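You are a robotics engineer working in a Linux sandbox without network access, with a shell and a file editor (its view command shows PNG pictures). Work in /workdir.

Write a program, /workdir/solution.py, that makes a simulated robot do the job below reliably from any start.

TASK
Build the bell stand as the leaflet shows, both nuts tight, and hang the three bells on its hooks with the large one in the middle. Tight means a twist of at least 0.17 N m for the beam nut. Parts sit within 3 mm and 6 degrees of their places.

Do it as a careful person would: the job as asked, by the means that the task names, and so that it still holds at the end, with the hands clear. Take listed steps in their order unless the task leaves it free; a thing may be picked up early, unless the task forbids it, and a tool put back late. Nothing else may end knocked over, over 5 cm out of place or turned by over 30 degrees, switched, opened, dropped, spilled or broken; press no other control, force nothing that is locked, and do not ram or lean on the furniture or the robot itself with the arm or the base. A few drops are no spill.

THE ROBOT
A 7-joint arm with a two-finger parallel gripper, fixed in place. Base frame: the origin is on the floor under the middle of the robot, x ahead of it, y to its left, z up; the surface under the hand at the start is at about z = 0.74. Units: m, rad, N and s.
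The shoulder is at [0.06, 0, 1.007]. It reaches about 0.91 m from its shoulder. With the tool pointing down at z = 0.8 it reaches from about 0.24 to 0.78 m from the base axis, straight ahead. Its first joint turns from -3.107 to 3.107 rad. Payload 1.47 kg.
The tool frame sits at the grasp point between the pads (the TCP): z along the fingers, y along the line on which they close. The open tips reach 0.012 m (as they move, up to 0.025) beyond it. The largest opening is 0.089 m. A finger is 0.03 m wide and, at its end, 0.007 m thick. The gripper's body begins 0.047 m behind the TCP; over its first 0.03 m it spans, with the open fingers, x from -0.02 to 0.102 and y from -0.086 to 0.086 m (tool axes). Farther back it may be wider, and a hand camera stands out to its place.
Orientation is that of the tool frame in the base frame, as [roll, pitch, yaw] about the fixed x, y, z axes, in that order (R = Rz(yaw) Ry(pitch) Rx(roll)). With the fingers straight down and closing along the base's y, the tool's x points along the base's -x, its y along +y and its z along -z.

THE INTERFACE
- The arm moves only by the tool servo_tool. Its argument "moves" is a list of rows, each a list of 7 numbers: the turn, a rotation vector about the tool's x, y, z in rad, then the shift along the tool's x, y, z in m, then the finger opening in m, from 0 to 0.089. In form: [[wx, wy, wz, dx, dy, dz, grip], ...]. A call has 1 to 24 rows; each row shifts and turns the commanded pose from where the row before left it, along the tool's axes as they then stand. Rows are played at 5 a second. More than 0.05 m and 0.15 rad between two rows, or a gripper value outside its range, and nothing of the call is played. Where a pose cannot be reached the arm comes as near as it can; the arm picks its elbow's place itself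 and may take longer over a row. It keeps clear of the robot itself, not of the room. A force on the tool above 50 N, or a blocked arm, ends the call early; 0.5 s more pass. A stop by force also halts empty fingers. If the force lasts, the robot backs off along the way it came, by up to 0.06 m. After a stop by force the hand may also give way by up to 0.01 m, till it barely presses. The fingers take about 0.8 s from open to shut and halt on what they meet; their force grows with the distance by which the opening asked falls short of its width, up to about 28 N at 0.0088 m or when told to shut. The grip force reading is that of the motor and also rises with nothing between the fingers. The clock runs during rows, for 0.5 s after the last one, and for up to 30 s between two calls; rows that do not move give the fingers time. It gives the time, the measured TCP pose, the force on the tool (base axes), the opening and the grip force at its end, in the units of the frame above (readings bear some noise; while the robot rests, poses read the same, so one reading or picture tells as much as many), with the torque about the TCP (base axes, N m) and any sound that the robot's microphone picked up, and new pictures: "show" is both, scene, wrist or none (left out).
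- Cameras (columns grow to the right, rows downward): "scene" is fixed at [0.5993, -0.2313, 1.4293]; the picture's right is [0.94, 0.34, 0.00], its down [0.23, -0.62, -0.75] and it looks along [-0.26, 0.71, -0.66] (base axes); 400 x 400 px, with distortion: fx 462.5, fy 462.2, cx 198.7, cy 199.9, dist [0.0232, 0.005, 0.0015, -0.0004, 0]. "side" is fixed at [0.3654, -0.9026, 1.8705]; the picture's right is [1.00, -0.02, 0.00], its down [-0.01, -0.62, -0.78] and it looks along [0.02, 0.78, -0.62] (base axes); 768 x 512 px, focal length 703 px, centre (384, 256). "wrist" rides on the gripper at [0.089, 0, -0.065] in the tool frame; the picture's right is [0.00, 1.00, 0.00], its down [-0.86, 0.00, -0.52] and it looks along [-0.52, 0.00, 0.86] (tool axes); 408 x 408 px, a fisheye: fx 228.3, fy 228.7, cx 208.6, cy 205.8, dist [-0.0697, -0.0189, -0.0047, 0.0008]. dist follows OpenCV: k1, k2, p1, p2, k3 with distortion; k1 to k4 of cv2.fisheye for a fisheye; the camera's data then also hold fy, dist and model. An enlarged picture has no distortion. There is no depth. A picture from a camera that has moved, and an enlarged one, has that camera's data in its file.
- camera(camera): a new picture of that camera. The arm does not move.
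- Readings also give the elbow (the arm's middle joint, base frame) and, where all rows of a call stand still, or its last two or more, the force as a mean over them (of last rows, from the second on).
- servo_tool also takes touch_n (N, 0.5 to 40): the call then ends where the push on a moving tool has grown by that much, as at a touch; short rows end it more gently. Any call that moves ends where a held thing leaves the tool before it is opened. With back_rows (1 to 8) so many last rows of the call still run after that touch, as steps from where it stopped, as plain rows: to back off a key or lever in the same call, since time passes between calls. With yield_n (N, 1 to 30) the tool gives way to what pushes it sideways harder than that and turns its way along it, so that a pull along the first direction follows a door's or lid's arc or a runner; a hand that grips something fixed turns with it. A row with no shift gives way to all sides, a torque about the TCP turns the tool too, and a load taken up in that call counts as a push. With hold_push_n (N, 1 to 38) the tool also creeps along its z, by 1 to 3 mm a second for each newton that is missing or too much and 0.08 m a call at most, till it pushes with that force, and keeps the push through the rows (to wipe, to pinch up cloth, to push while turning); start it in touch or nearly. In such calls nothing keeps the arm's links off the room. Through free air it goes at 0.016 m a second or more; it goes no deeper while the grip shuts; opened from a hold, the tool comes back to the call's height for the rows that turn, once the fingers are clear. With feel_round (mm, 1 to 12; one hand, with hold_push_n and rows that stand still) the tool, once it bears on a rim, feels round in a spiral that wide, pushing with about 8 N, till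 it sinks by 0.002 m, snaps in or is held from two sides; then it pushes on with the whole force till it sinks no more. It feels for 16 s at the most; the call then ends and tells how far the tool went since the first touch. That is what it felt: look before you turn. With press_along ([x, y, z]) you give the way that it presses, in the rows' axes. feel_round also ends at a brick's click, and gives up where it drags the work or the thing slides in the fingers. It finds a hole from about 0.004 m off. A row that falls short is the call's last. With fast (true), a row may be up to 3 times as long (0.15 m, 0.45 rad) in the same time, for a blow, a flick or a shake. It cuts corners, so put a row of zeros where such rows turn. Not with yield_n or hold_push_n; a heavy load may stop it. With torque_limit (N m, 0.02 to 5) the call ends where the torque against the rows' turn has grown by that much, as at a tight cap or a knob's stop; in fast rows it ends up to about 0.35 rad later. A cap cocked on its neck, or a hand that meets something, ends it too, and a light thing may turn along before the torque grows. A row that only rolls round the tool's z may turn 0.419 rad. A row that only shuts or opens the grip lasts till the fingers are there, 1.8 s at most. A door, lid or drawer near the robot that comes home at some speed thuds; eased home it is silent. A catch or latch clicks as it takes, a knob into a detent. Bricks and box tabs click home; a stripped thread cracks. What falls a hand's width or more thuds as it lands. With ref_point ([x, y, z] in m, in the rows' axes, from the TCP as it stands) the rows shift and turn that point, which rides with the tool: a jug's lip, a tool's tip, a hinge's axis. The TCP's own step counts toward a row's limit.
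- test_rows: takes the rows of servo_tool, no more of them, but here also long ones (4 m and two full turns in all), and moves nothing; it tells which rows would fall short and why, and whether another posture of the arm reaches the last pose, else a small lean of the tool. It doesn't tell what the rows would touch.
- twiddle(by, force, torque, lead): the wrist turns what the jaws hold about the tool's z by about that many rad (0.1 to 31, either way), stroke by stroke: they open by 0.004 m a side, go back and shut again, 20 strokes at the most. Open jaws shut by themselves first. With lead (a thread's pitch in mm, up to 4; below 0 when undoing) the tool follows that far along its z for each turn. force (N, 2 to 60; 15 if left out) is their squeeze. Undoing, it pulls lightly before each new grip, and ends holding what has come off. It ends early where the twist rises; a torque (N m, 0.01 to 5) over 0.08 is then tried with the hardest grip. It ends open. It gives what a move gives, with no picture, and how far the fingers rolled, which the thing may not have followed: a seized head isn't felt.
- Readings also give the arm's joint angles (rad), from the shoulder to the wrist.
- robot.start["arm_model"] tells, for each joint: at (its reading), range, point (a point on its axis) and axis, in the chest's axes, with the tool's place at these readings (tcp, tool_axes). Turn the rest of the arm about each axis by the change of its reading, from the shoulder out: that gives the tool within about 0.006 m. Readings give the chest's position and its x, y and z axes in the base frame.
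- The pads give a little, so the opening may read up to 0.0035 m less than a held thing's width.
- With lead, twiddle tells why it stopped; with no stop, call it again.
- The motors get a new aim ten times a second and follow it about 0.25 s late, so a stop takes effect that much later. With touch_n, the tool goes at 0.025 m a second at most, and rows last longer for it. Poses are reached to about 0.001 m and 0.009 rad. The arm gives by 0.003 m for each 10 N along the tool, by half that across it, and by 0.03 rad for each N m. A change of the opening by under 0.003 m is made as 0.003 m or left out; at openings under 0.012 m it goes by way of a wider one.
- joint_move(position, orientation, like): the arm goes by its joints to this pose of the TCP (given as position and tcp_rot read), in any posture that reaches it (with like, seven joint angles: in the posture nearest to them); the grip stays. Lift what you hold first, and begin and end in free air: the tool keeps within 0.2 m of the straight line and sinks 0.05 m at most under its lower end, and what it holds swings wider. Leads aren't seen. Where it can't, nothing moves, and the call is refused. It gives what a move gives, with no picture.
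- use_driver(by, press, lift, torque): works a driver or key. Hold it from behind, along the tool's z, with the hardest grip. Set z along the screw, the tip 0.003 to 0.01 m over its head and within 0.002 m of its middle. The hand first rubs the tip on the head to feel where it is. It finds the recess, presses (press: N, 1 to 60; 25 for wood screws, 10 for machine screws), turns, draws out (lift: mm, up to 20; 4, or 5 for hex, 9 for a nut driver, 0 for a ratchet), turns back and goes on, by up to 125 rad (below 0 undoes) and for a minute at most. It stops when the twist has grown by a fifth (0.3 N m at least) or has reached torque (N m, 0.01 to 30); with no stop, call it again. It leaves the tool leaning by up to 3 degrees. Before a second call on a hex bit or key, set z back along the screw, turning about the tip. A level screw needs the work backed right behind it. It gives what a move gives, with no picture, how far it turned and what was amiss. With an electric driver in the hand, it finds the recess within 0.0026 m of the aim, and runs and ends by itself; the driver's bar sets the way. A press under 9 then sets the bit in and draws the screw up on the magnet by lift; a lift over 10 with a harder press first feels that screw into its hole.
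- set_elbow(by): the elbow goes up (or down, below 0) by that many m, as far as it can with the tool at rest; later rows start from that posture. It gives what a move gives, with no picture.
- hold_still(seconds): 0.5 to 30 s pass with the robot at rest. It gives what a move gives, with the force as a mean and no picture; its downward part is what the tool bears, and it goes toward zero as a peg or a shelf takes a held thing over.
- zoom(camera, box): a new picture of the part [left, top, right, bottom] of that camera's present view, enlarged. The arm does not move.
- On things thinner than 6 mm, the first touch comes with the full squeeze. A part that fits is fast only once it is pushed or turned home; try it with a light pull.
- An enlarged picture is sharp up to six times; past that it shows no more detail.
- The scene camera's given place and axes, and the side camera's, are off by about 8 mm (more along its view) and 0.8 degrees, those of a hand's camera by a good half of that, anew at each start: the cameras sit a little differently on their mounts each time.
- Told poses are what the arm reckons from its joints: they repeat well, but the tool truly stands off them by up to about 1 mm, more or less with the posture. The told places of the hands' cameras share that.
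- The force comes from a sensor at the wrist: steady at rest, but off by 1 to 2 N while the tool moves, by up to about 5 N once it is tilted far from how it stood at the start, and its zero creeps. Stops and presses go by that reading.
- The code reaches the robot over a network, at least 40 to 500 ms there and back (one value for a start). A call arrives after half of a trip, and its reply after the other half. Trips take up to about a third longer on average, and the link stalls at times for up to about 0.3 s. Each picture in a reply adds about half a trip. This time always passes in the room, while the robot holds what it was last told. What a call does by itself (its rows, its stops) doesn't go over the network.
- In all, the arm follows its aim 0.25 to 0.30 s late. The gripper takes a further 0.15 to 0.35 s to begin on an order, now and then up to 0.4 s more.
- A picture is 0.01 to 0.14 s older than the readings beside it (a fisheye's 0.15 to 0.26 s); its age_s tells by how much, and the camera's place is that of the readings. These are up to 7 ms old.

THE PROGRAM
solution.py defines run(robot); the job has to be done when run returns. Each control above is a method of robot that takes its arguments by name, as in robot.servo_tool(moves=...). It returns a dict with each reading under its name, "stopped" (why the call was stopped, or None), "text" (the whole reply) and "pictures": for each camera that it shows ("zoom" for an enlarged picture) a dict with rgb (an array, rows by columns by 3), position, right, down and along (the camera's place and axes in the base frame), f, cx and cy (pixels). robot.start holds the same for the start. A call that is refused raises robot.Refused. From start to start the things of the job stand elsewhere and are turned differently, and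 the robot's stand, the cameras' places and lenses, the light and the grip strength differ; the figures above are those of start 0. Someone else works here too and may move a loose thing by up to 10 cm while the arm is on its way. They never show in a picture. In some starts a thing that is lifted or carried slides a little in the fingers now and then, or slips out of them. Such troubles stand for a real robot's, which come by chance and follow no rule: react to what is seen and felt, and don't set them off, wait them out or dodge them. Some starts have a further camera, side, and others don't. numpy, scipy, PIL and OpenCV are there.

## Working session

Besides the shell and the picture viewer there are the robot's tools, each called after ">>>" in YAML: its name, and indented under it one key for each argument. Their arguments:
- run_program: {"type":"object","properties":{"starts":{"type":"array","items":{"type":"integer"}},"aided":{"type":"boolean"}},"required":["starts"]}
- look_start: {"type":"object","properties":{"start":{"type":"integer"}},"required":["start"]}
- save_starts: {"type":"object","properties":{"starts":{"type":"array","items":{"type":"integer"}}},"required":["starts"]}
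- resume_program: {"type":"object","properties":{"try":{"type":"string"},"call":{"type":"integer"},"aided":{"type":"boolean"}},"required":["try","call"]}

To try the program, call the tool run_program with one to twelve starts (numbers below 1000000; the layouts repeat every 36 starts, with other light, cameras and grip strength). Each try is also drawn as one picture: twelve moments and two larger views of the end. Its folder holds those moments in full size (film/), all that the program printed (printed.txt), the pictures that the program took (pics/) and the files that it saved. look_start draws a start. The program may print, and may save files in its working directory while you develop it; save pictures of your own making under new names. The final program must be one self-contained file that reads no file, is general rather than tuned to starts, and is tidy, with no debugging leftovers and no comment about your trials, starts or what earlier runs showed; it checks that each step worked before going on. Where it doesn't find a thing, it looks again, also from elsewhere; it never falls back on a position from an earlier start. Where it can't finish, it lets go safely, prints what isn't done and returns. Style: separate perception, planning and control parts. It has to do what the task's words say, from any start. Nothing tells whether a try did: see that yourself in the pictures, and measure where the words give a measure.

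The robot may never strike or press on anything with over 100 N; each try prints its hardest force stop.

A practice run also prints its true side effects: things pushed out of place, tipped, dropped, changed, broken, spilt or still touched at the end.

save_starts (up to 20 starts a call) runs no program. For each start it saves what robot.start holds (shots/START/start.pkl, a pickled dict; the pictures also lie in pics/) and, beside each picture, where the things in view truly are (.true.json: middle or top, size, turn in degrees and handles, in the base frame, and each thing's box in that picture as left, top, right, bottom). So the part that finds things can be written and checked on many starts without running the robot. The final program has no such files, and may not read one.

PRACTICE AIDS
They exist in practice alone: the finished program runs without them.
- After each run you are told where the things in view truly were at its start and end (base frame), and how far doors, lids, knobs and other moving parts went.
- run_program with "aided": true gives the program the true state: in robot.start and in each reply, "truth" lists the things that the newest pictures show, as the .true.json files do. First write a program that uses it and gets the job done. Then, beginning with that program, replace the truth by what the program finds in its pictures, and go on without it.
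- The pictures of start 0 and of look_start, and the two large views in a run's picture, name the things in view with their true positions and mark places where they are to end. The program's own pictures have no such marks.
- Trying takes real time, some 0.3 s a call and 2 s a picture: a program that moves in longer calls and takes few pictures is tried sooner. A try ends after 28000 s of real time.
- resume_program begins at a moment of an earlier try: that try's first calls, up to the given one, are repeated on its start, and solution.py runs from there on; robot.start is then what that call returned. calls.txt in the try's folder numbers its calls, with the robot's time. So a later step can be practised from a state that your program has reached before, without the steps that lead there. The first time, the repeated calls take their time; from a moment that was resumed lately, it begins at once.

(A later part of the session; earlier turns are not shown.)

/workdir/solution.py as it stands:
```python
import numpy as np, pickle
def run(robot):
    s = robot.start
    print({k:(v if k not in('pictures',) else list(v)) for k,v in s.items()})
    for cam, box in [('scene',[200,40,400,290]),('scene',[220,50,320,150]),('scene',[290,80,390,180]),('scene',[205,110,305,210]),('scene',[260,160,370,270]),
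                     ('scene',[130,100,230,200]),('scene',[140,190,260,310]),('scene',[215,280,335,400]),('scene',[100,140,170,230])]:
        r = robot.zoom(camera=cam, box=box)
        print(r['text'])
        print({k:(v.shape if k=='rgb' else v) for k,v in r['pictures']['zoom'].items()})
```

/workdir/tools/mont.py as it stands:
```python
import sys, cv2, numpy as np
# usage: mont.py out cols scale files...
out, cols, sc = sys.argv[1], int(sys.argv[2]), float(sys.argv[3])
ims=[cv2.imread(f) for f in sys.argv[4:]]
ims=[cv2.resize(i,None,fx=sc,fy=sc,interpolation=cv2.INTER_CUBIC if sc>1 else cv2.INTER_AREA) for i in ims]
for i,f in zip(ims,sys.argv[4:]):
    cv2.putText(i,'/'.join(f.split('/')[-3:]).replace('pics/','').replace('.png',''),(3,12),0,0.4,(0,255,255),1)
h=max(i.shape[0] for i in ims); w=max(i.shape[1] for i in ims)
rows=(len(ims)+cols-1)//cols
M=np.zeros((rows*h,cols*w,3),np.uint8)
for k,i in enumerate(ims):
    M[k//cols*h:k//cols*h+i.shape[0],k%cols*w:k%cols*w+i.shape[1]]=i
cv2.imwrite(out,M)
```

```bash
cd /workdir; cat > tools/summ.py <<'EOF'
import pickle, json, glob, sys, numpy as np, os
for s in sorted(int(d) for d in os.listdir('shots')):
    st=pickle.load(open(f'shots/{s}/start.pkl','rb'))
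    things={}
    for f in glob.glob(f'shots/{s}/pics/*.true.json'):
        for t in json.load(open(f))['things']:
            things[(t['name'],tuple(t['centre']))]=t
    print('START',s,'pos',st['position'],st['tcp_rot'],list(st['pictures']),'sh',st['arm_model']['point'][0],st['chest position'],'scene',st['pictures']['scene']['position'], st['pictures']['scene']['rgb'].shape, st['pictures']['scene']['f'], st['pictures']['wrist']['rgb'].shape, st['pictures']['wrist']['f'], st['pictures']['wrist'].get('model'))
    print('   '+'; '.join(f"{t['name'].split()[-1] if 'bell' not in t['name'].split()[-1] else t['name'][:1]+'bell'} {t['centre'][0]:.2f},{t['centre'][1]:.2f},{t['centre'][2]:.3f} y{t['yaw']:.0f} t{t['tilt']}" for k,t in sorted(things.items())))
EOF
python3 tools/summ.py; python3 tools/mont.py tmp/a.png 5 0.9 $(for i in $(seq 0 19); do echo shots/$i/pics/000_scene.png; done)
```

```text
START 0 pos [0.2663, 0.4026, 0.9864] [3.142, 0.0, 3.142] ['scene', 'wrist', 'side'] sh [0.06, 0.0, 0.0] [0.0001, -0.0, 1.0071] scene [ 0.5993 -0.2313  1.4293] (400, 400, 3) 462.5 (408, 408, 3) 228.3 fisheye
   nut 0.11,0.56,0.752 y-142 t93; nut 0.27,0.43,0.752 y4 t93; base 0.40,0.35,0.813 y-105 t0; leaflet 0.53,0.57,0.873 y-46 t0; pillar 0.26,0.54,0.792 y26 t0; pillar 0.35,0.49,0.792 y158 t0; beam 0.19,0.70,0.762 y8 t0; lbell 0.61,0.21,0.775 y66 t0; sbell 0.52,0.18,0.770 y5 t0; sbell 0.63,0.29,0.770 y-118 t0
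START 1 pos [0.2571, 0.3199, 1.0641] [-3.14, 0.0, -3.141] ['scene', 'wrist', 'side'] sh [0.06, 0.0, 0.0] [0.0, -0.0, 1.007] scene [ 0.0781 -0.3219  1.6381] (400, 400, 3) 419.7 (408, 408, 3) 228.3 fisheye
   nut 0.36,0.17,0.752 y141 t93; nut 0.37,0.46,0.752 y-168 t93; base 0.45,0.17,0.813 y86 t0; pillar 0.42,0.56,0.792 y134 t0; pillar 0.69,0.38,0.792 y-6 t0; beam 0.62,0.50,0.762 y163 t0; lbell 0.59,-0.25,0.775 y-84 t0; sbell 0.37,-0.01,0.770 y-167 t0; sbell 0.46,-0.08,0.770 y26 t0
START 2 pos [0.0151, 0.3708, 1.0371] [-3.142, 0.0, 3.142] ['scene', 'wrist', 'side'] sh [0.06, 0.0, 0.0] [0.0001, -0.0001, 1.007] scene [ 0.4169 -0.0643  1.535 ] (400, 400, 3) 376.6 (408, 408, 3) 228.3 fisheye
   nut 0.13,0.63,0.752 y-42 t93; nut 0.14,0.45,0.752 y-167 t93; base 0.32,0.47,0.813 y-28 t0; pillar 0.00,0.59,0.792 y53 t0; pillar 0.08,0.52,0.792 y-12 t0; beam 0.13,0.77,0.762 y63 t0; lbell 0.48,0.31,0.775 y67 t0; sbell 0.22,0.39,0.770 y135 t0; sbell 0.30,0.33,0.770 y32 t0
START 3 pos [0.0198, 0.4021, 1.0346] [-3.142, 0.0, -3.141] ['scene', 'wrist', 'side'] sh [0.06, 0.0, 0.0] [-0.0, 0.0, 1.0069] scene [ 0.3913 -0.407   1.4088] (400, 400, 3) 374.8 (408, 408, 3) 228.3 fisheye
   nut -0.00,0.55,0.752 y-10 t93; nut 0.05,0.64,0.752 y-177 t93; base 0.24,0.33,0.813 y164 t0; pillar 0.09,0.50,0.792 y-43 t0; pillar 0.28,0.46,0.792 y28 t0; beam 0.22,0.64,0.762 y-140 t0; lbell 0.41,0.37,0.775 y-82 t0; sbell 0.39,0.16,0.770 y142 t0; sbell 0.62,0.14,0.770 y-93 t0
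START 4 pos [0.4648, 0.2011, 0.9972] [-3.141, 0.0, 3.142] ['scene', 'wrist', 'side'] sh [0.06, 0.0, 0.0] [0.0001, 0.0, 1.0069] scene [0.0153 0.7223 1.6178] (400, 400, 3) 452.2 (408, 408, 3) 228.3 fisheye
   nut 0.39,0.67,0.752 y-131 t93; nut 0.50,0.39,0.752 y-30 t93; base 0.51,0.20,0.813 y-86 t0; leaflet 0.69,0.18,0.873 y-89 t0; pillar 0.36,0.41,0.792 y93 t0; pillar 0.59,0.51,0.792 y91 t0; beam 0.49,0.57,0.762 y84 t0; lbell 0.51,-0.05,0.775 y-18 t0; sbell 0.39,0.31,0.770 y-58 t0; sbell 0.39,0.15,0.770 y-158 t0
START 5 pos [-0.0136, 0.3683, 1.0166] [-3.141, 0.0, 3.14] ['scene', 'wrist', 'side'] sh [0.06, 0.0, 0.0] [0.0, 0.0001, 1.0071] scene [ 0.3291 -0.1716  1.4948] (400, 400, 3) 390.8 (408, 408, 3) 228.3 fisheye
   nut 0.03,0.65,0.752 y-112 t93; nut 0.29,0.42,0.752 y114 t93; base 0.34,0.53,0.813 y-40 t0; pillar 0.18,0.60,0.792 y170 t0; pillar 0.21,0.66,0.792 y132 t0; beam 0.12,0.76,0.762 y87 t0; lbell 0.51,0.35,0.775 y-56 t0; sbell 0.33,0.36,0.770 y140 t0; sbell 0.42,0.24,0.770 y32 t0
START 6 pos [0.1191, 0.387, 0.9886] [-3.141, 0.0, 3.141] ['scene', 'wrist', 'side'] sh [0.06, 0.0, 0.0] [0.0001, -0.0, 1.0069] scene [ 0.3988 -0.1421  1.4997] (400, 400, 3) 440.9 (408, 408, 3) 228.3 fisheye
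   nut 0.08,0.50,0.752 y-89 t93; nut 0.19,0.71,0.752 y-91 t93; base 0.33,0.47,0.813 y-38 t0; leaflet 0.49,0.55,0.873 y-45 t0; pillar 0.18,0.45,0.792 y149 t0; pillar 0.24,0.60,0.792 y78 t0; beam 0.03,0.67,0.762 y-11 t0; lbell 0.48,0.30,0.775 y88 t0; sbell 0.25,0.36,0.770 y130 t0; sbell 0.43,0.23,0.770 y127 t0
START 7 pos [0.1314, 0.3682, 1.0468] [3.14, 0.002, -3.141] ['scene', 'wrist', 'side'] sh [0.06, 0.0, 0.0] [-0.0001, -0.0, 1.007] scene [ 0.0056 -0.7796  1.5186] (400, 400, 3) 534.5 (408, 408, 3) 228.3 fisheye
   nut 0.34,0.39,0.752 y11 t93; nut 0.44,0.54,0.752 y-155 t93; base 0.48,0.32,0.813 y84 t0; pillar 0.34,0.27,0.792 y-76 t0; pillar 0.35,0.46,0.792 y-157 t0; beam 0.66,0.46,0.762 y-110 t0; lbell 0.40,-0.12,0.775 y35 t0; sbell 0.45,0.03,0.770 y-126 t0; sbell 0.48,-0.06,0.770 y-126 t0
START 8 pos [0.4294, 0.3045, 0.983] [-3.141, 0.0, -3.141] ['scene', 'wrist', 'side'] sh [0.06, 0.0, 0.0] [-0.0002, -0.0, 1.0069] scene [-0.3929  0.6183  1.4572] (400, 400, 3) 376.4 (408, 408, 3) 228.3 fisheye
   nut 0.24,0.54,0.752 y-158 t93; nut 0.41,0.42,0.752 y-165 t93; base 0.48,0.47,0.813 y-38 t0; leaflet 0.63,0.57,0.873 y-44 t0; pillar 0.15,0.80,0.792 y-44 t0; pillar 0.36,0.66,0.792 y-154 t0; beam 0.13,0.64,0.762 y-42 t0; lbell 0.54,0.26,0.775 y66 t0; sbell 0.49,0.32,0.770 y-54 t0; sbell 0.50,0.18,0.770 y-106 t0
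START 9 pos [0.3697, 0.1291, 1.0789] [3.142, 0.0, 3.141] ['scene', 'wrist', 'side'] sh [0.06, 0.0, 0.0] [0.0, 0.0001, 1.0071] scene [ 0.0229 -0.8423  1.6247] (400, 400, 3) 534.5 (408, 408, 3) 228.3 fisheye
   nut 0.39,0.34,0.752 y28 t93; nut 0.49,0.24,0.752 y-21 t93; base 0.43,0.06,0.813 y39 t0; leaflet 0.68,0.03,0.873 y-89 t0; pillar 0.38,0.42,0.792 y66 t0; pillar 0.51,0.30,0.792 y-38 t0; beam 0.63,0.45,0.762 y143 t0; lbell 0.51,-0.10,0.775 y-5 t0; sbell 0.37,-0.22,0.770 y32 t0; sbell 0.49,-0.18,0.770 y-38 t0
START 10 pos [0.4556, 0.0819, 1.0732] [-3.142, 0.0, -3.141] ['scene', 'wrist', 'side'] sh [0.06, 0.0, 0.0] [0.0001, 0.0, 1.0071] scene [0.1029 0.5776 1.5964] (400, 400, 3) 428.5 (408, 408, 3) 228.3 fisheye
   nut 0.29,-0.10,0.752 y-158 t93; nut 0.50,0.39,0.752 y91 t93; base 0.40,0.16,0.813 y-6 t0; leaflet 0.65,0.00,0.873 y-89 t0; pillar 0.40,0.36,0.792 y-40 t0; pillar 0.49,0.33,0.792 y-170 t0; beam 0.63,0.38,0.762 y116 t0; lbell 0.35,-0.29,0.775 y-162 t0; sbell 0.42,0.01,0.770 y-132 t0; sbell 0.50,0.00,0.770 y35 t0
START 11 pos [0.0625, 0.4281, 1.046] [-3.141, 0.0, 3.142] ['scene', 'wrist', 'side'] sh [0.06, 0.0, 0.0] [0.0, -0.0001, 1.0071] scene [ 0.6487 -0.6146  2.0594] (400, 400, 3) 534.5 (408, 408, 3) 228.3 fisheye
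   nut 0.26,0.63,0.752 y4 t93; nut 0.33,0.79,0.752 y-26 t93; base 0.37,0.47,0.813 y-133 t0; pillar 0.14,0.69,0.792 y-172 t0; pillar 0.33,0.60,0.792 y140 t0; beam 0.21,0.79,0.762 y-34 t0; lbell 0.57,0.32,0.775 y95 t0; sbell 0.42,0.35,0.770 y33 t0; sbell 0.51,0.24,0.770 y-151 t0
START 12 pos [0.468, 0.0357, 1.0431] [-3.137, 0.0, -3.136] ['scene', 'wrist', 'side'] sh [0.06, 0.0, 0.0] [0.0001, -0.0, 1.0071] scene [0.1211 0.7044 1.6266] (400, 400, 3) 402.4 (408, 408, 3) 228.3 fisheye
   nut 0.40,0.44,0.752 y-64 t93; nut 0.60,0.30,0.752 y-107 t93; base 0.51,0.19,0.813 y166 t0; leaflet 0.74,0.11,0.873 y-90 t0; pillar 0.38,0.34,0.792 y159 t0; pillar 0.43,0.57,0.792 y125 t0; beam 0.67,0.59,0.762 y-122 t0; lbell 0.47,-0.07,0.775 y-128 t0; sbell 0.51,0.04,0.770 y57 t0; sbell 0.58,-0.06,0.770 y-15 t0
START 13 pos [0.0834, 0.3648, 1.0385] [-3.141, 0.0, -3.14] ['scene', 'wrist', 'side'] sh [0.06, 0.0, 0.0] [-0.0001, 0.0, 1.007] scene [ 0.4307 -0.1349  1.4407] (400, 400, 3) 424.4 (408, 408, 3) 228.3 fisheye
   nut 0.03,0.72,0.752 y128 t93; nut 0.07,0.62,0.752 y2 t93; base 0.26,0.56,0.813 y127 t0; pillar 0.04,0.54,0.792 y41 t0; pillar 0.13,0.50,0.792 y22 t0; beam 0.12,0.79,0.762 y153 t0; lbell 0.47,0.34,0.775 y154 t0; sbell 0.20,0.44,0.770 y94 t0; sbell 0.25,0.36,0.770 y-90 t0
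START 14 pos [0.2504, 0.4255, 1.0171] [-3.142, 0.0, 3.142] ['scene', 'wrist', 'side'] sh [0.06, 0.0, 0.0] [0.0002, -0.0, 1.007] scene [ 0.47   -0.1193  1.5378] (400, 400, 3) 447.2 (408, 408, 3) 228.3 fisheye
   nut 0.03,0.58,0.752 y-132 t93; nut 0.18,0.51,0.752 y-55 t93; base 0.38,0.46,0.813 y-44 t0; leaflet 0.55,0.50,0.873 y-45 t0; pillar -0.02,0.63,0.792 y21 t0; pillar 0.29,0.63,0.792 y-52 t0; beam 0.20,0.65,0.762 y-45 t0; lbell 0.38,0.29,0.775 y164 t0; sbell 0.32,0.34,0.770 y117 t0; sbell 0.47,0.31,0.770 y72 t0
START 15 pos [0.2732, 0.2949, 1.0364] [-3.14, 0.0, -3.141] ['scene', 'wrist', 'side'] sh [0.06, 0.0, 0.0] [-0.0, -0.0002, 1.0068] scene [-0.8596  0.5267  1.5223] (400, 400, 3) 534.5 (408, 408, 3) 228.3 fisheye
   nut 0.08,0.54,0.752 y-23 t93; nut 0.20,0.65,0.752 y-14 t93; base 0.25,0.39,0.813 y-171 t0; leaflet 0.45,0.53,0.873 y-45 t0; pillar 0.02,0.58,0.792 y-129 t0; pillar 0.05,0.47,0.792 y42 t0; beam 0.19,0.79,0.762 y124 t0; lbell 0.37,0.27,0.775 y-114 t0; sbell 0.16,0.52,0.770 y-91 t0; sbell 0.44,0.32,0.770 y156 t0
START 16 pos [0.4153, 0.2038, 1.0524] [-3.14, 0.0, -3.141] ['scene', 'wrist', 'side'] sh [0.06, 0.0, 0.0] [-0.0, -0.0, 1.007] scene [0.0114 0.8382 1.546 ] (400, 400, 3) 384.2 (408, 408, 3) 228.3 fisheye
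   nut 0.29,0.47,0.752 y-65 t93; nut 0.60,0.34,0.752 y-30 t93; base 0.46,0.27,0.813 y87 t0; leaflet 0.64,0.07,0.873 y-87 t0; pillar 0.37,0.63,0.792 y-20 t0; pillar 0.38,0.43,0.792 y-130 t0; beam 0.59,0.57,0.762 y99 t0; lbell 0.36,-0.00,0.775 y86 t0; sbell 0.33,0.17,0.770 y108 t0; sbell 0.46,0.04,0.770 y8 t0
START 17 pos [0.371, 0.3835, 1.0734] [-3.141, -0.002, 3.14] ['scene', 'wrist', 'side'] sh [0.06, 0.0, 0.0] [-0.0, 0.0001, 1.0069] scene [-0.8061  0.6224  1.6425] (400, 400, 3) 534.5 (408, 408, 3) 228.3 fisheye
   nut 0.17,0.43,0.752 y-151 t93; nut 0.22,0.47,0.752 y-124 t93; base 0.34,0.53,0.813 y-50 t0; leaflet 0.54,0.58,0.873 y-43 t0; pillar 0.06,0.64,0.792 y-34 t0; pillar 0.31,0.43,0.792 y67 t0; beam 0.12,0.76,0.762 y156 t0; lbell 0.37,0.37,0.775 y41 t0; sbell 0.18,0.55,0.770 y-163 t0; sbell 0.43,0.28,0.770 y-150 t0
START 18 pos [0.3744, 0.1146, 1.089] [-3.142, -0.002, -3.141] ['scene', 'wrist', 'side'] sh [0.06, 0.0, 0.0] [0.0001, 0.0001, 1.0069] scene [-0.2473  0.5137  1.5475] (400, 400, 3) 390.3 (408, 408, 3) 228.3 fisheye
   nut 0.13,0.52,0.752 y136 t93; nut 0.24,0.57,0.752 y-172 t93; base 0.37,0.46,0.813 y-46 t0; pillar 0.16,0.56,0.792 y-99 t0; pillar 0.29,0.61,0.792 y174 t0; beam 0.23,0.77,0.762 y24 t0; lbell 0.47,0.18,0.775 y-13 t0; sbell 0.27,0.41,0.770 y-84 t0; sbell 0.39,0.32,0.770 y116 t0
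START 19 pos [0.4057, 0.2227, 1.0776] [-3.142, 0.0, -3.14] ['scene', 'wrist', 'side'] sh [0.06, 0.0, 0.0] [-0.0, -0.0001, 1.007] scene [0.0975 0.8852 1.4103] (400, 400, 3) 412.5 (408, 408, 3) 228.3 fisheye
   nut 0.48,0.41,0.752 y-92 t93; nut 0.49,0.35,0.752 y78 t93; base 0.52,0.17,0.813 y90 t0; leaflet 0.70,0.12,0.873 y-89 t0; pillar 0.36,0.36,0.792 y92 t0; pillar 0.43,0.59,0.792 y75 t0; beam 0.60,0.50,0.762 y-179 t0; lbell 0.42,0.07,0.775 y-23 t0; sbell 0.40,0.18,0.770 y166 t0; sbell 0.42,0.27,0.770 y96 t0
START 20 pos [0.1502, 0.4871, 0.9954] [-3.141, 0.0, 3.141] ['scene', 'wrist', 'side'] sh [0.06, 0.0, 0.0] [-0.0, 0.0001, 1.0069] scene [-0.3739  1.4905  1.72  ] (400, 400, 3) 534.5 (408, 408, 3) 228.3 fisheye
   nut 0.31,0.26,0.752 y70 t93; nut 0.34,0.49,0.752 y67 t93; base 0.44,0.26,0.813 y-63 t0; pillar 0.29,0.38,0.792 y-131 t0; pillar 0.67,0.43,0.792 y-62 t0; beam 0.48,0.57,0.762 y90 t0; lbell 0.33,-0.07,0.775 y168 t0; sbell 0.28,0.19,0.770 y-76 t0; sbell 0.47,0.07,0.770 y-48 t0
START 21 pos [0.4524, 0.1746, 1.0096] [-3.141, 0.002, 3.141] ['scene', 'wrist', 'side'] sh [0.06, 0.0, 0.0] [0.0001, 0.0, 1.0072] scene [-0.4014  0.4864  1.4569] (400, 400, 3) 346.8 (408, 408, 3) 228.3 fisheye
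   nut 0.16,0.44,0.752 y135 t93; nut 0.19,0.36,0.752 y41 t93; base 0.31,0.49,0.813 y-29 t0; leaflet 0.50,0.56,0.873 y-45 t0; pillar 0.06,0.67,0.792 y-40 t0; pillar 0.25,0.40,0.792 y-109 t0; beam 0.23,0.80,0.762 y-85 t0; lbell 0.41,0.29,0.775 y103 t0; sbell 0.45,0.22,0.770 y58 t0; sbell 0.55,0.22,0.770 y37 t0
START 22 pos [-0.0696, 0.4958, 1.017] [-3.14, 0.0, 3.14] ['scene', 'wrist', 'side'] sh [0.06, 0.0, 0.0] [-0.0, 0.0001, 1.007] scene [ 0.5514 -0.144   1.4304] (400, 400, 3) 393.0 (408, 408, 3) 228.3 fisheye
   nut 0.09,0.61,0.752 y-9 t93; nut 0.35,0.28,0.752 y154 t93; base 0.25,0.46,0.813 y44 t0; pillar -0.03,0.56,0.792 y94 t0; pillar 0.09,0.50,0.792 y47 t0; beam 0.15,0.75,0.762 y-86 t0; lbell 0.40,0.23,0.775 y60 t0; sbell 0.39,0.37,0.770 y50 t0; sbell 0.49,0.31,0.770 y115 t0
START 23 pos [-0.0198, 0.4862, 0.9949] [-3.141, 0.0, 3.141] ['scene', 'wrist', 'side'] sh [0.06, 0.0, 0.0] [0.0001, -0.0, 1.0071] scene [ 0.3981 -0.1795  1.6339] (400, 400, 3) 419.2 (408, 408, 3) 228.3 fisheye
   nut -0.01,0.48,0.752 y-96 t93; nut 0.06,0.55,0.752 y-179 t93; base 0.29,0.27,0.813 y-70 t0; pillar 0.13,0.52,0.792 y-153 t0; pillar 0.23,0.48,0.792 y0 t0; beam 0.23,0.68,0.762 y116 t0; lbell 0.47,0.14,0.775 y-102 t0; sbell 0.30,0.44,0.770 y-71 t0; sbell 0.54,0.10,0.770 y24 t0
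START 24 pos [0.4579, 0.0694, 0.984] [3.141, 0.0, 3.141] ['scene', 'wrist', 'side'] sh [0.06, 0.0, 0.0] [0.0001, -0.0001, 1.007] scene [-0.1629  0.9173  1.7667] (400, 400, 3) 505.6 (408, 408, 3) 228.3 fisheye
   nut 0.31,0.52,0.752 y-61 t93; nut 0.32,0.28,0.752 y-9 t93; base 0.43,0.30,0.813 y92 t0; leaflet 0.64,0.10,0.873 y-90 t0; pillar 0.40,0.56,0.792 y78 t0; pillar 0.52,0.45,0.792 y18 t0; beam 0.59,0.60,0.762 y162 t0; lbell 0.35,-0.17,0.775 y173 t0; sbell 0.43,-0.06,0.770 y145 t0; sbell 0.45,0.12,0.770 y-23 t0
START 25 pos [0.2939, 0.3259, 1.0383] [3.138, -0.002, -3.137] ['scene', 'wrist', 'side'] sh [0.06, 0.0, 0.0] [0.0, -0.0001, 1.0069] scene [0.243  0.8914 1.4134] (400, 400, 3) 476.7 (408, 408, 3) 228.3 fisheye
   nut 0.45,0.14,0.752 y43 t93; nut 0.59,0.15,0.752 y139 t93; base 0.51,0.33,0.813 y97 t0; pillar 0.42,0.28,0.792 y86 t0; pillar 0.46,0.53,0.792 y-157 t0; beam 0.69,0.45,0.762 y121 t0; lbell 0.60,-0.17,0.775 y10 t0; sbell 0.50,-0.10,0.770 y-149 t0; sbell 0.51,0.08,0.770 y29 t0
```

View /workdir/tmp/a.png

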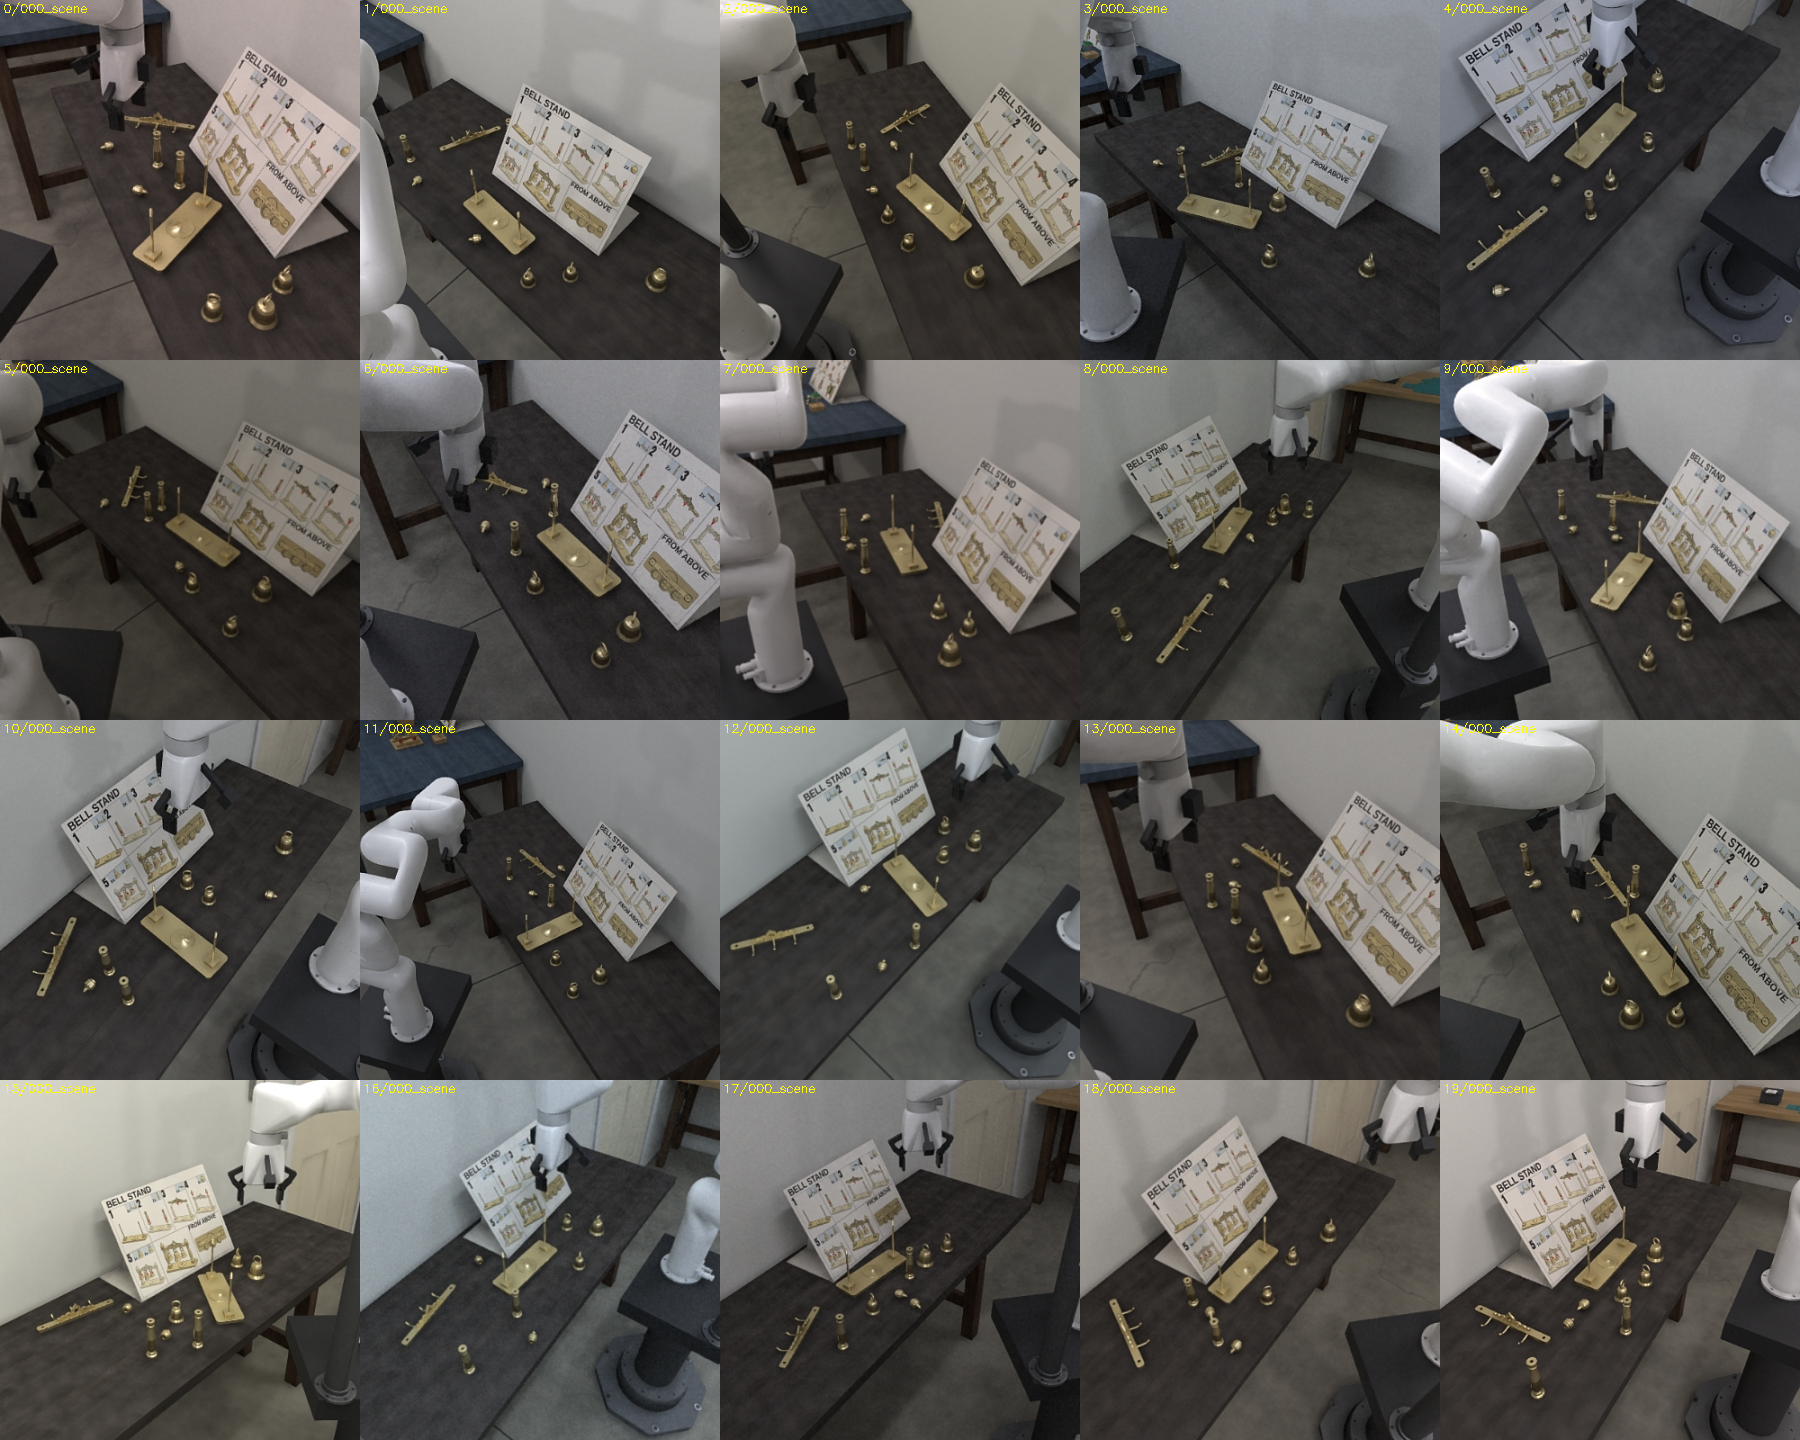

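```bash
cd /workdir
cat > tmp/lib0.py <<'EOF'
import numpy as np, pickle, time
from scipy.spatial.transform import Rotation as Rot
def pose(r):
    return np.array(r['position']), Rot.from_euler('xyz', r['tcp_rot']).as_matrix()
def down(yaw, pitch=0.0):
    # tool x along azimuth yaw; pitch turns about tool y
    x=np.array([np.cos(yaw),np.sin(yaw),0]); z=np.array([0,0,-1.]); y=np.cross(z,x)
    return np.column_stack([x,y,z])@Rot.from_rotvec([0,pitch,0]).as_matrix()
class A:
    def __init__(s, robot):
        s.r=robot; s.last=robot.start; s.g=0.089; s.log=[]
    def rows(s,p1,R1,g,step=0.04,turn=0.14,via=0):
        p0,R0=pose(s.last)
        w=Rot.from_matrix(R0.T@R1).as_rotvec()
        n=max(1,int(np.ceil(max(np.linalg.norm(p1-p0)/step,np.linalg.norm(w)/turn))))
        out=[];R=R0
        for i in range(n):
            out.append([*(w/n),*(R.T@(p1-p0)/n),g]); R=R@Rot.from_rotvec(w/n).as_matrix()
        return out
    def move(s,p1,R1=None,g=None,step=0.04,turn=0.14,quiet=False,**k):
        if g is not None: s.g=g
        p1=np.array(p1,float)
        if R1 is None: R1=pose(s.last)[1]
        rows=s.rows(p1,R1,s.g,step,turn)
        for i in range(0,len(rows),24):
            s.last=s.r.servo_tool(moves=[[float(v) for v in r] for r in rows[i:i+24]],**k)
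            if s.last['stopped']: break
        p,R=pose(s.last)
        if not quiet: print('move',np.round(p1,4),'err mm',np.round((p-p1)*1e3,1),'deg',np.round(np.degrees(Rot.from_matrix(R1.T@R).as_rotvec()),2),'F',s.last['contact_force'],'T',s.last['torque'],'w',s.last['gripper_width'],s.last['grasp_force'],'q',s.last['joint angles'],s.last['stopped'],'t',s.last['clock'])
        return s.last
    def grip(s,g,n=1):
        s.g=g; s.last=s.r.servo_tool(moves=[[0,0,0,0,0,0,g]]*n); print('grip',g,s.last['text'].replace('\n',' | ')); return s.last
    def shot(s,cam,box=None,tag=''):
        r=s.r.zoom(camera=cam,box=[int(b) for b in box]) if box is not None else s.r.camera(camera=cam)
        pic=r['pictures']['zoom' if box is not None else cam]
        s.log.append(dict(pic=pic,cam=cam,box=box,tag=tag,tool=pose(s.last),truth=r.get('truth'),q=s.last['joint angles'],w=s.last['gripper_width']))
        return pic,r
    def save(s): pickle.dump(s.log,open('log.pkl','wb'))
def proj(pic,P):
    d=np.atleast_2d(P)-pic['position']; c=np.column_stack([d@pic['right'],d@pic['down'],d@pic['along']])
    if pic.get('model')=='fisheye':
        r=np.hypot(c[:,0],c[:,1]); th=np.arctan2(r,c[:,2]); k=pic['dist']
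        t=th*(1+k[0]*th**2+k[1]*th**4+k[2]*th**6+k[3]*th**8)/np.maximum(r,1e-9)
        return np.column_stack([pic['f']*c[:,0]*t+pic['cx'],pic['fy']*c[:,1]*t+pic['cy']])
    return np.column_stack([pic['f']*c[:,0]/c[:,2]+pic['cx'],pic['f']*c[:,1]/c[:,2]+pic['cy']])
EOF
cat tmp/lib0.py > solution.py; cat >> solution.py <<'EOF'
def run(robot):
    a=A(robot); t=time.time()
    R=down(np.radians(225))
    a.move([0.40,0.36,1.0],R)
    for box in [None,[0,0,408,408],[104,104,304,304],[150,150,250,250],[170,170,238,238],[250,100,350,200],[20,150,120,250],[100,150,300,250],[150,280,250,380]]:
        pic,r=a.shot('wrist',box); print(box,r['text'],{k:(v.shape if k=='rgb' else v) for k,v in pic.items()}, list(r), time.time()-t)
    a.grip(0.025); a.shot('wrist'); a.shot('scene');a.shot('side',[300,100,500,300]);
    print(robot.test_rows(moves=[[0,0,0,-0.4,0,0,0.05]]))
    print(robot.test_rows(moves=[[0,0,3,0,0,0,0.05],[0,0,3,0,0,0,0.05]]))
    a.save()
    import os; print(os.getcwd(), os.cpu_count())
EOF
```

```text
(no output)
```

>>> run_program:
  starts: [0]
  aided: true

```text
start 0: the program ran to its end; ended at 12 s after 16 calls; force stops 0; side effects: none; picture: runs/004_start0/film.png
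truly, at the start (base frame, m): bell stand base middle [0.398, 0.352, 0.813], turned -105.0 degrees; hook beam middle [0.194, 0.705, 0.762], turned 8.0 degrees; brass pillar middle [0.264, 0.543, 0.792], turned 26.0 degrees; brass pillar middle [0.346, 0.488, 0.792], turned 158.0 degrees; small bell middle [0.522, 0.185, 0.77], turned 5.0 degrees; large bell middle [0.611, 0.21, 0.775], turned 66.0 degrees; small bell middle [0.633, 0.291, 0.77], turned -118.0 degrees; beam nut middle [0.268, 0.428, 0.752], turned 4.0 degrees; beam nut middle [0.111, 0.555, 0.752], turned -142.0 degrees; bell stand leaflet middle [0.528, 0.567, 0.873], turned -46.0 degrees
truly, at the end (base frame, m): bell stand base middle [0.398, 0.352, 0.813], turned -105.0 degrees; hook beam middle [0.194, 0.705, 0.762], turned 8.0 degrees; brass pillar middle [0.264, 0.543, 0.792], turned 26.0 degrees; brass pillar middle [0.346, 0.488, 0.792], turned 158.0 degrees; small bell middle [0.522, 0.185, 0.77], turned 5.0 degrees; large bell middle [0.611, 0.21, 0.775], turned 66.0 degrees; small bell middle [0.633, 0.291, 0.77], turned -118.0 degrees; beam nut middle [0.268, 0.428, 0.752], turned 4.0 degrees; beam nut middle [0.111, 0.555, 0.752], turned -142.0 degrees; bell stand leaflet middle [0.528, 0.567, 0.873], turned -46.0 degrees
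e': [0.027, 0.027, 0.104], 'yaw': 158.0, 'tilt': 0, 'foot_top_z': [0.74, 0.844]}, {'name': 'small bell', 'centre': [0.522, 0.185, 0.77], 'size': [0.039, 0.039, 0.06], 'yaw': 5.0, 'tilt': 0, 'foot_top_z': [0.74, 0.8]}, {'name': 'large bell', 'centre': [0.611, 0.21, 0.775], 'size': [0.051, 0.051, 0.071], 'yaw': 66.0, 'tilt': 0, 'foot_top_z': [0.74, 0.811]}, {'name': 'small bell', 'centre': [0.633, 0.291, 0.77], 'size': [0.039, 0.039, 0.06], 'yaw': -118.0, 'tilt': 0, 'foot_top_z': [0.74, 0.8]}, {'name': 'beam nut', 'centre': [0.268, 0.428, 0.752], 'size': [0.025, 0.025, 0.033], 'yaw': 4.0, 'tilt': 93, 'foot_top_z': [0.739, 0.766]}, {'name': 'beam nut', 'centre': [0.111, 0.555, 0.752], 'size': [0.025, 0.025, 0.033], 'yaw': -142.0, 'tilt': 93, 'foot_top_z': [0.739, 0.766]}, {'name': 'bell stand leaflet', 'centre': [0.528, 0.567, 0.873], 'size': [0.42, 0.193, 0.265], 'yaw': -46.0, 'tilt': 0, 'foot_top_z': [0.74, 1.005]}], 'pictures': {}}
{'stopped': None, 'text': 'every row is in reach', 'every row is in reach': '', 'truth': [{'name': 'bell stand base', 'centre': [0.398, 0.352, 0.813], 'size': [0.236, 0.078, 0.146], 'yaw': -105.0, 'tilt': 0, 'foot_top_z': [0.74, 0.886]}, {'name': 'hook beam', 'centre': [0.194, 0.705, 0.762], 'size': [0.22, 0.051, 0.044], 'yaw': 8.0, 'tilt': 0, 'foot_top_z': [0.74, 0.784]}, {'name': 'brass pillar', 'centre': [0.264, 0.543, 0.792], 'size': [0.027, 0.027, 0.104], 'yaw': 26.0, 'tilt': 0, 'foot_top_z': [0.74, 0.844]}, {'name': 'brass pillar', 'centre': [0.346, 0.488, 0.792], 'size': [0.027, 0.027, 0.104], 'yaw': 158.0, 'tilt': 0, 'foot_top_z': [0.74, 0.844]}, {'name': 'small bell', 'centre': [0.522, 0.185, 0.77], 'size': [0.039, 0.039, 0.06], 'yaw': 5.0, 'tilt': 0, 'foot_top_z': [0.74, 0.8]}, {'name': 'large bell', 'centre': [0.611, 0.21, 0.775], 'size':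 [0.051, 0.051, 0.071], 'yaw': 66.0, 'tilt': 0, 'foot_top_z': [0.74, 0.811]}, {'name': 'small bell', 'centre': [0.633, 0.291, 0.77], 'size': [0.039, 0.039, 0.06], 'yaw': -118.0, 'tilt': 0, 'foot_top_z': [0.74, 0.8]}, {'name': 'beam nut', 'centre': [0.268, 0.428, 0.752], 'size': [0.025, 0.025, 0.033], 'yaw': 4.0, 'tilt': 93, 'foot_top_z': [0.739, 0.766]}, {'name': 'beam nut', 'centre': [0.111, 0.555, 0.752], 'size': [0.025, 0.025, 0.033], 'yaw': -142.0, 'tilt': 93, 'foot_top_z': [0.739, 0.766]}, {'name': 'bell stand leaflet', 'centre': [0.528, 0.567, 0.873], 'size': [0.42, 0.193, 0.265], 'yaw': -46.0, 'tilt': 0, 'foot_top_z': [0.74, 1.005]}], 'pictures': {}}
/workdir/runs/004_start0 2
```

```bash
cd /workdir; cat runs/002*/printed.txt | cut -c1-700; cat runs/002*/calls.txt | cut -c1-200|head -5; ls runs/002*; python3 tools/mont.py tmp/a.png 4 1 $(ls runs/002*/pics/*.png | tail -n +4|head -11)
```

```text
cat: 'runs/002*/printed.txt': No such file or directory
cat: 'runs/002*/calls.txt': No such file or directory
ls: cannot access 'runs/002*': No such file or directory
ls: cannot access 'runs/002*/pics/*.png': No such file or directory
Traceback (most recent call last):
  File "/workdir/tools/mont.py", line 8, in <module>
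    h=max(i.shape[0] for i in ims); w=max(i.shape[1] for i in ims)
ValueError: max() iterable argument is empty
```

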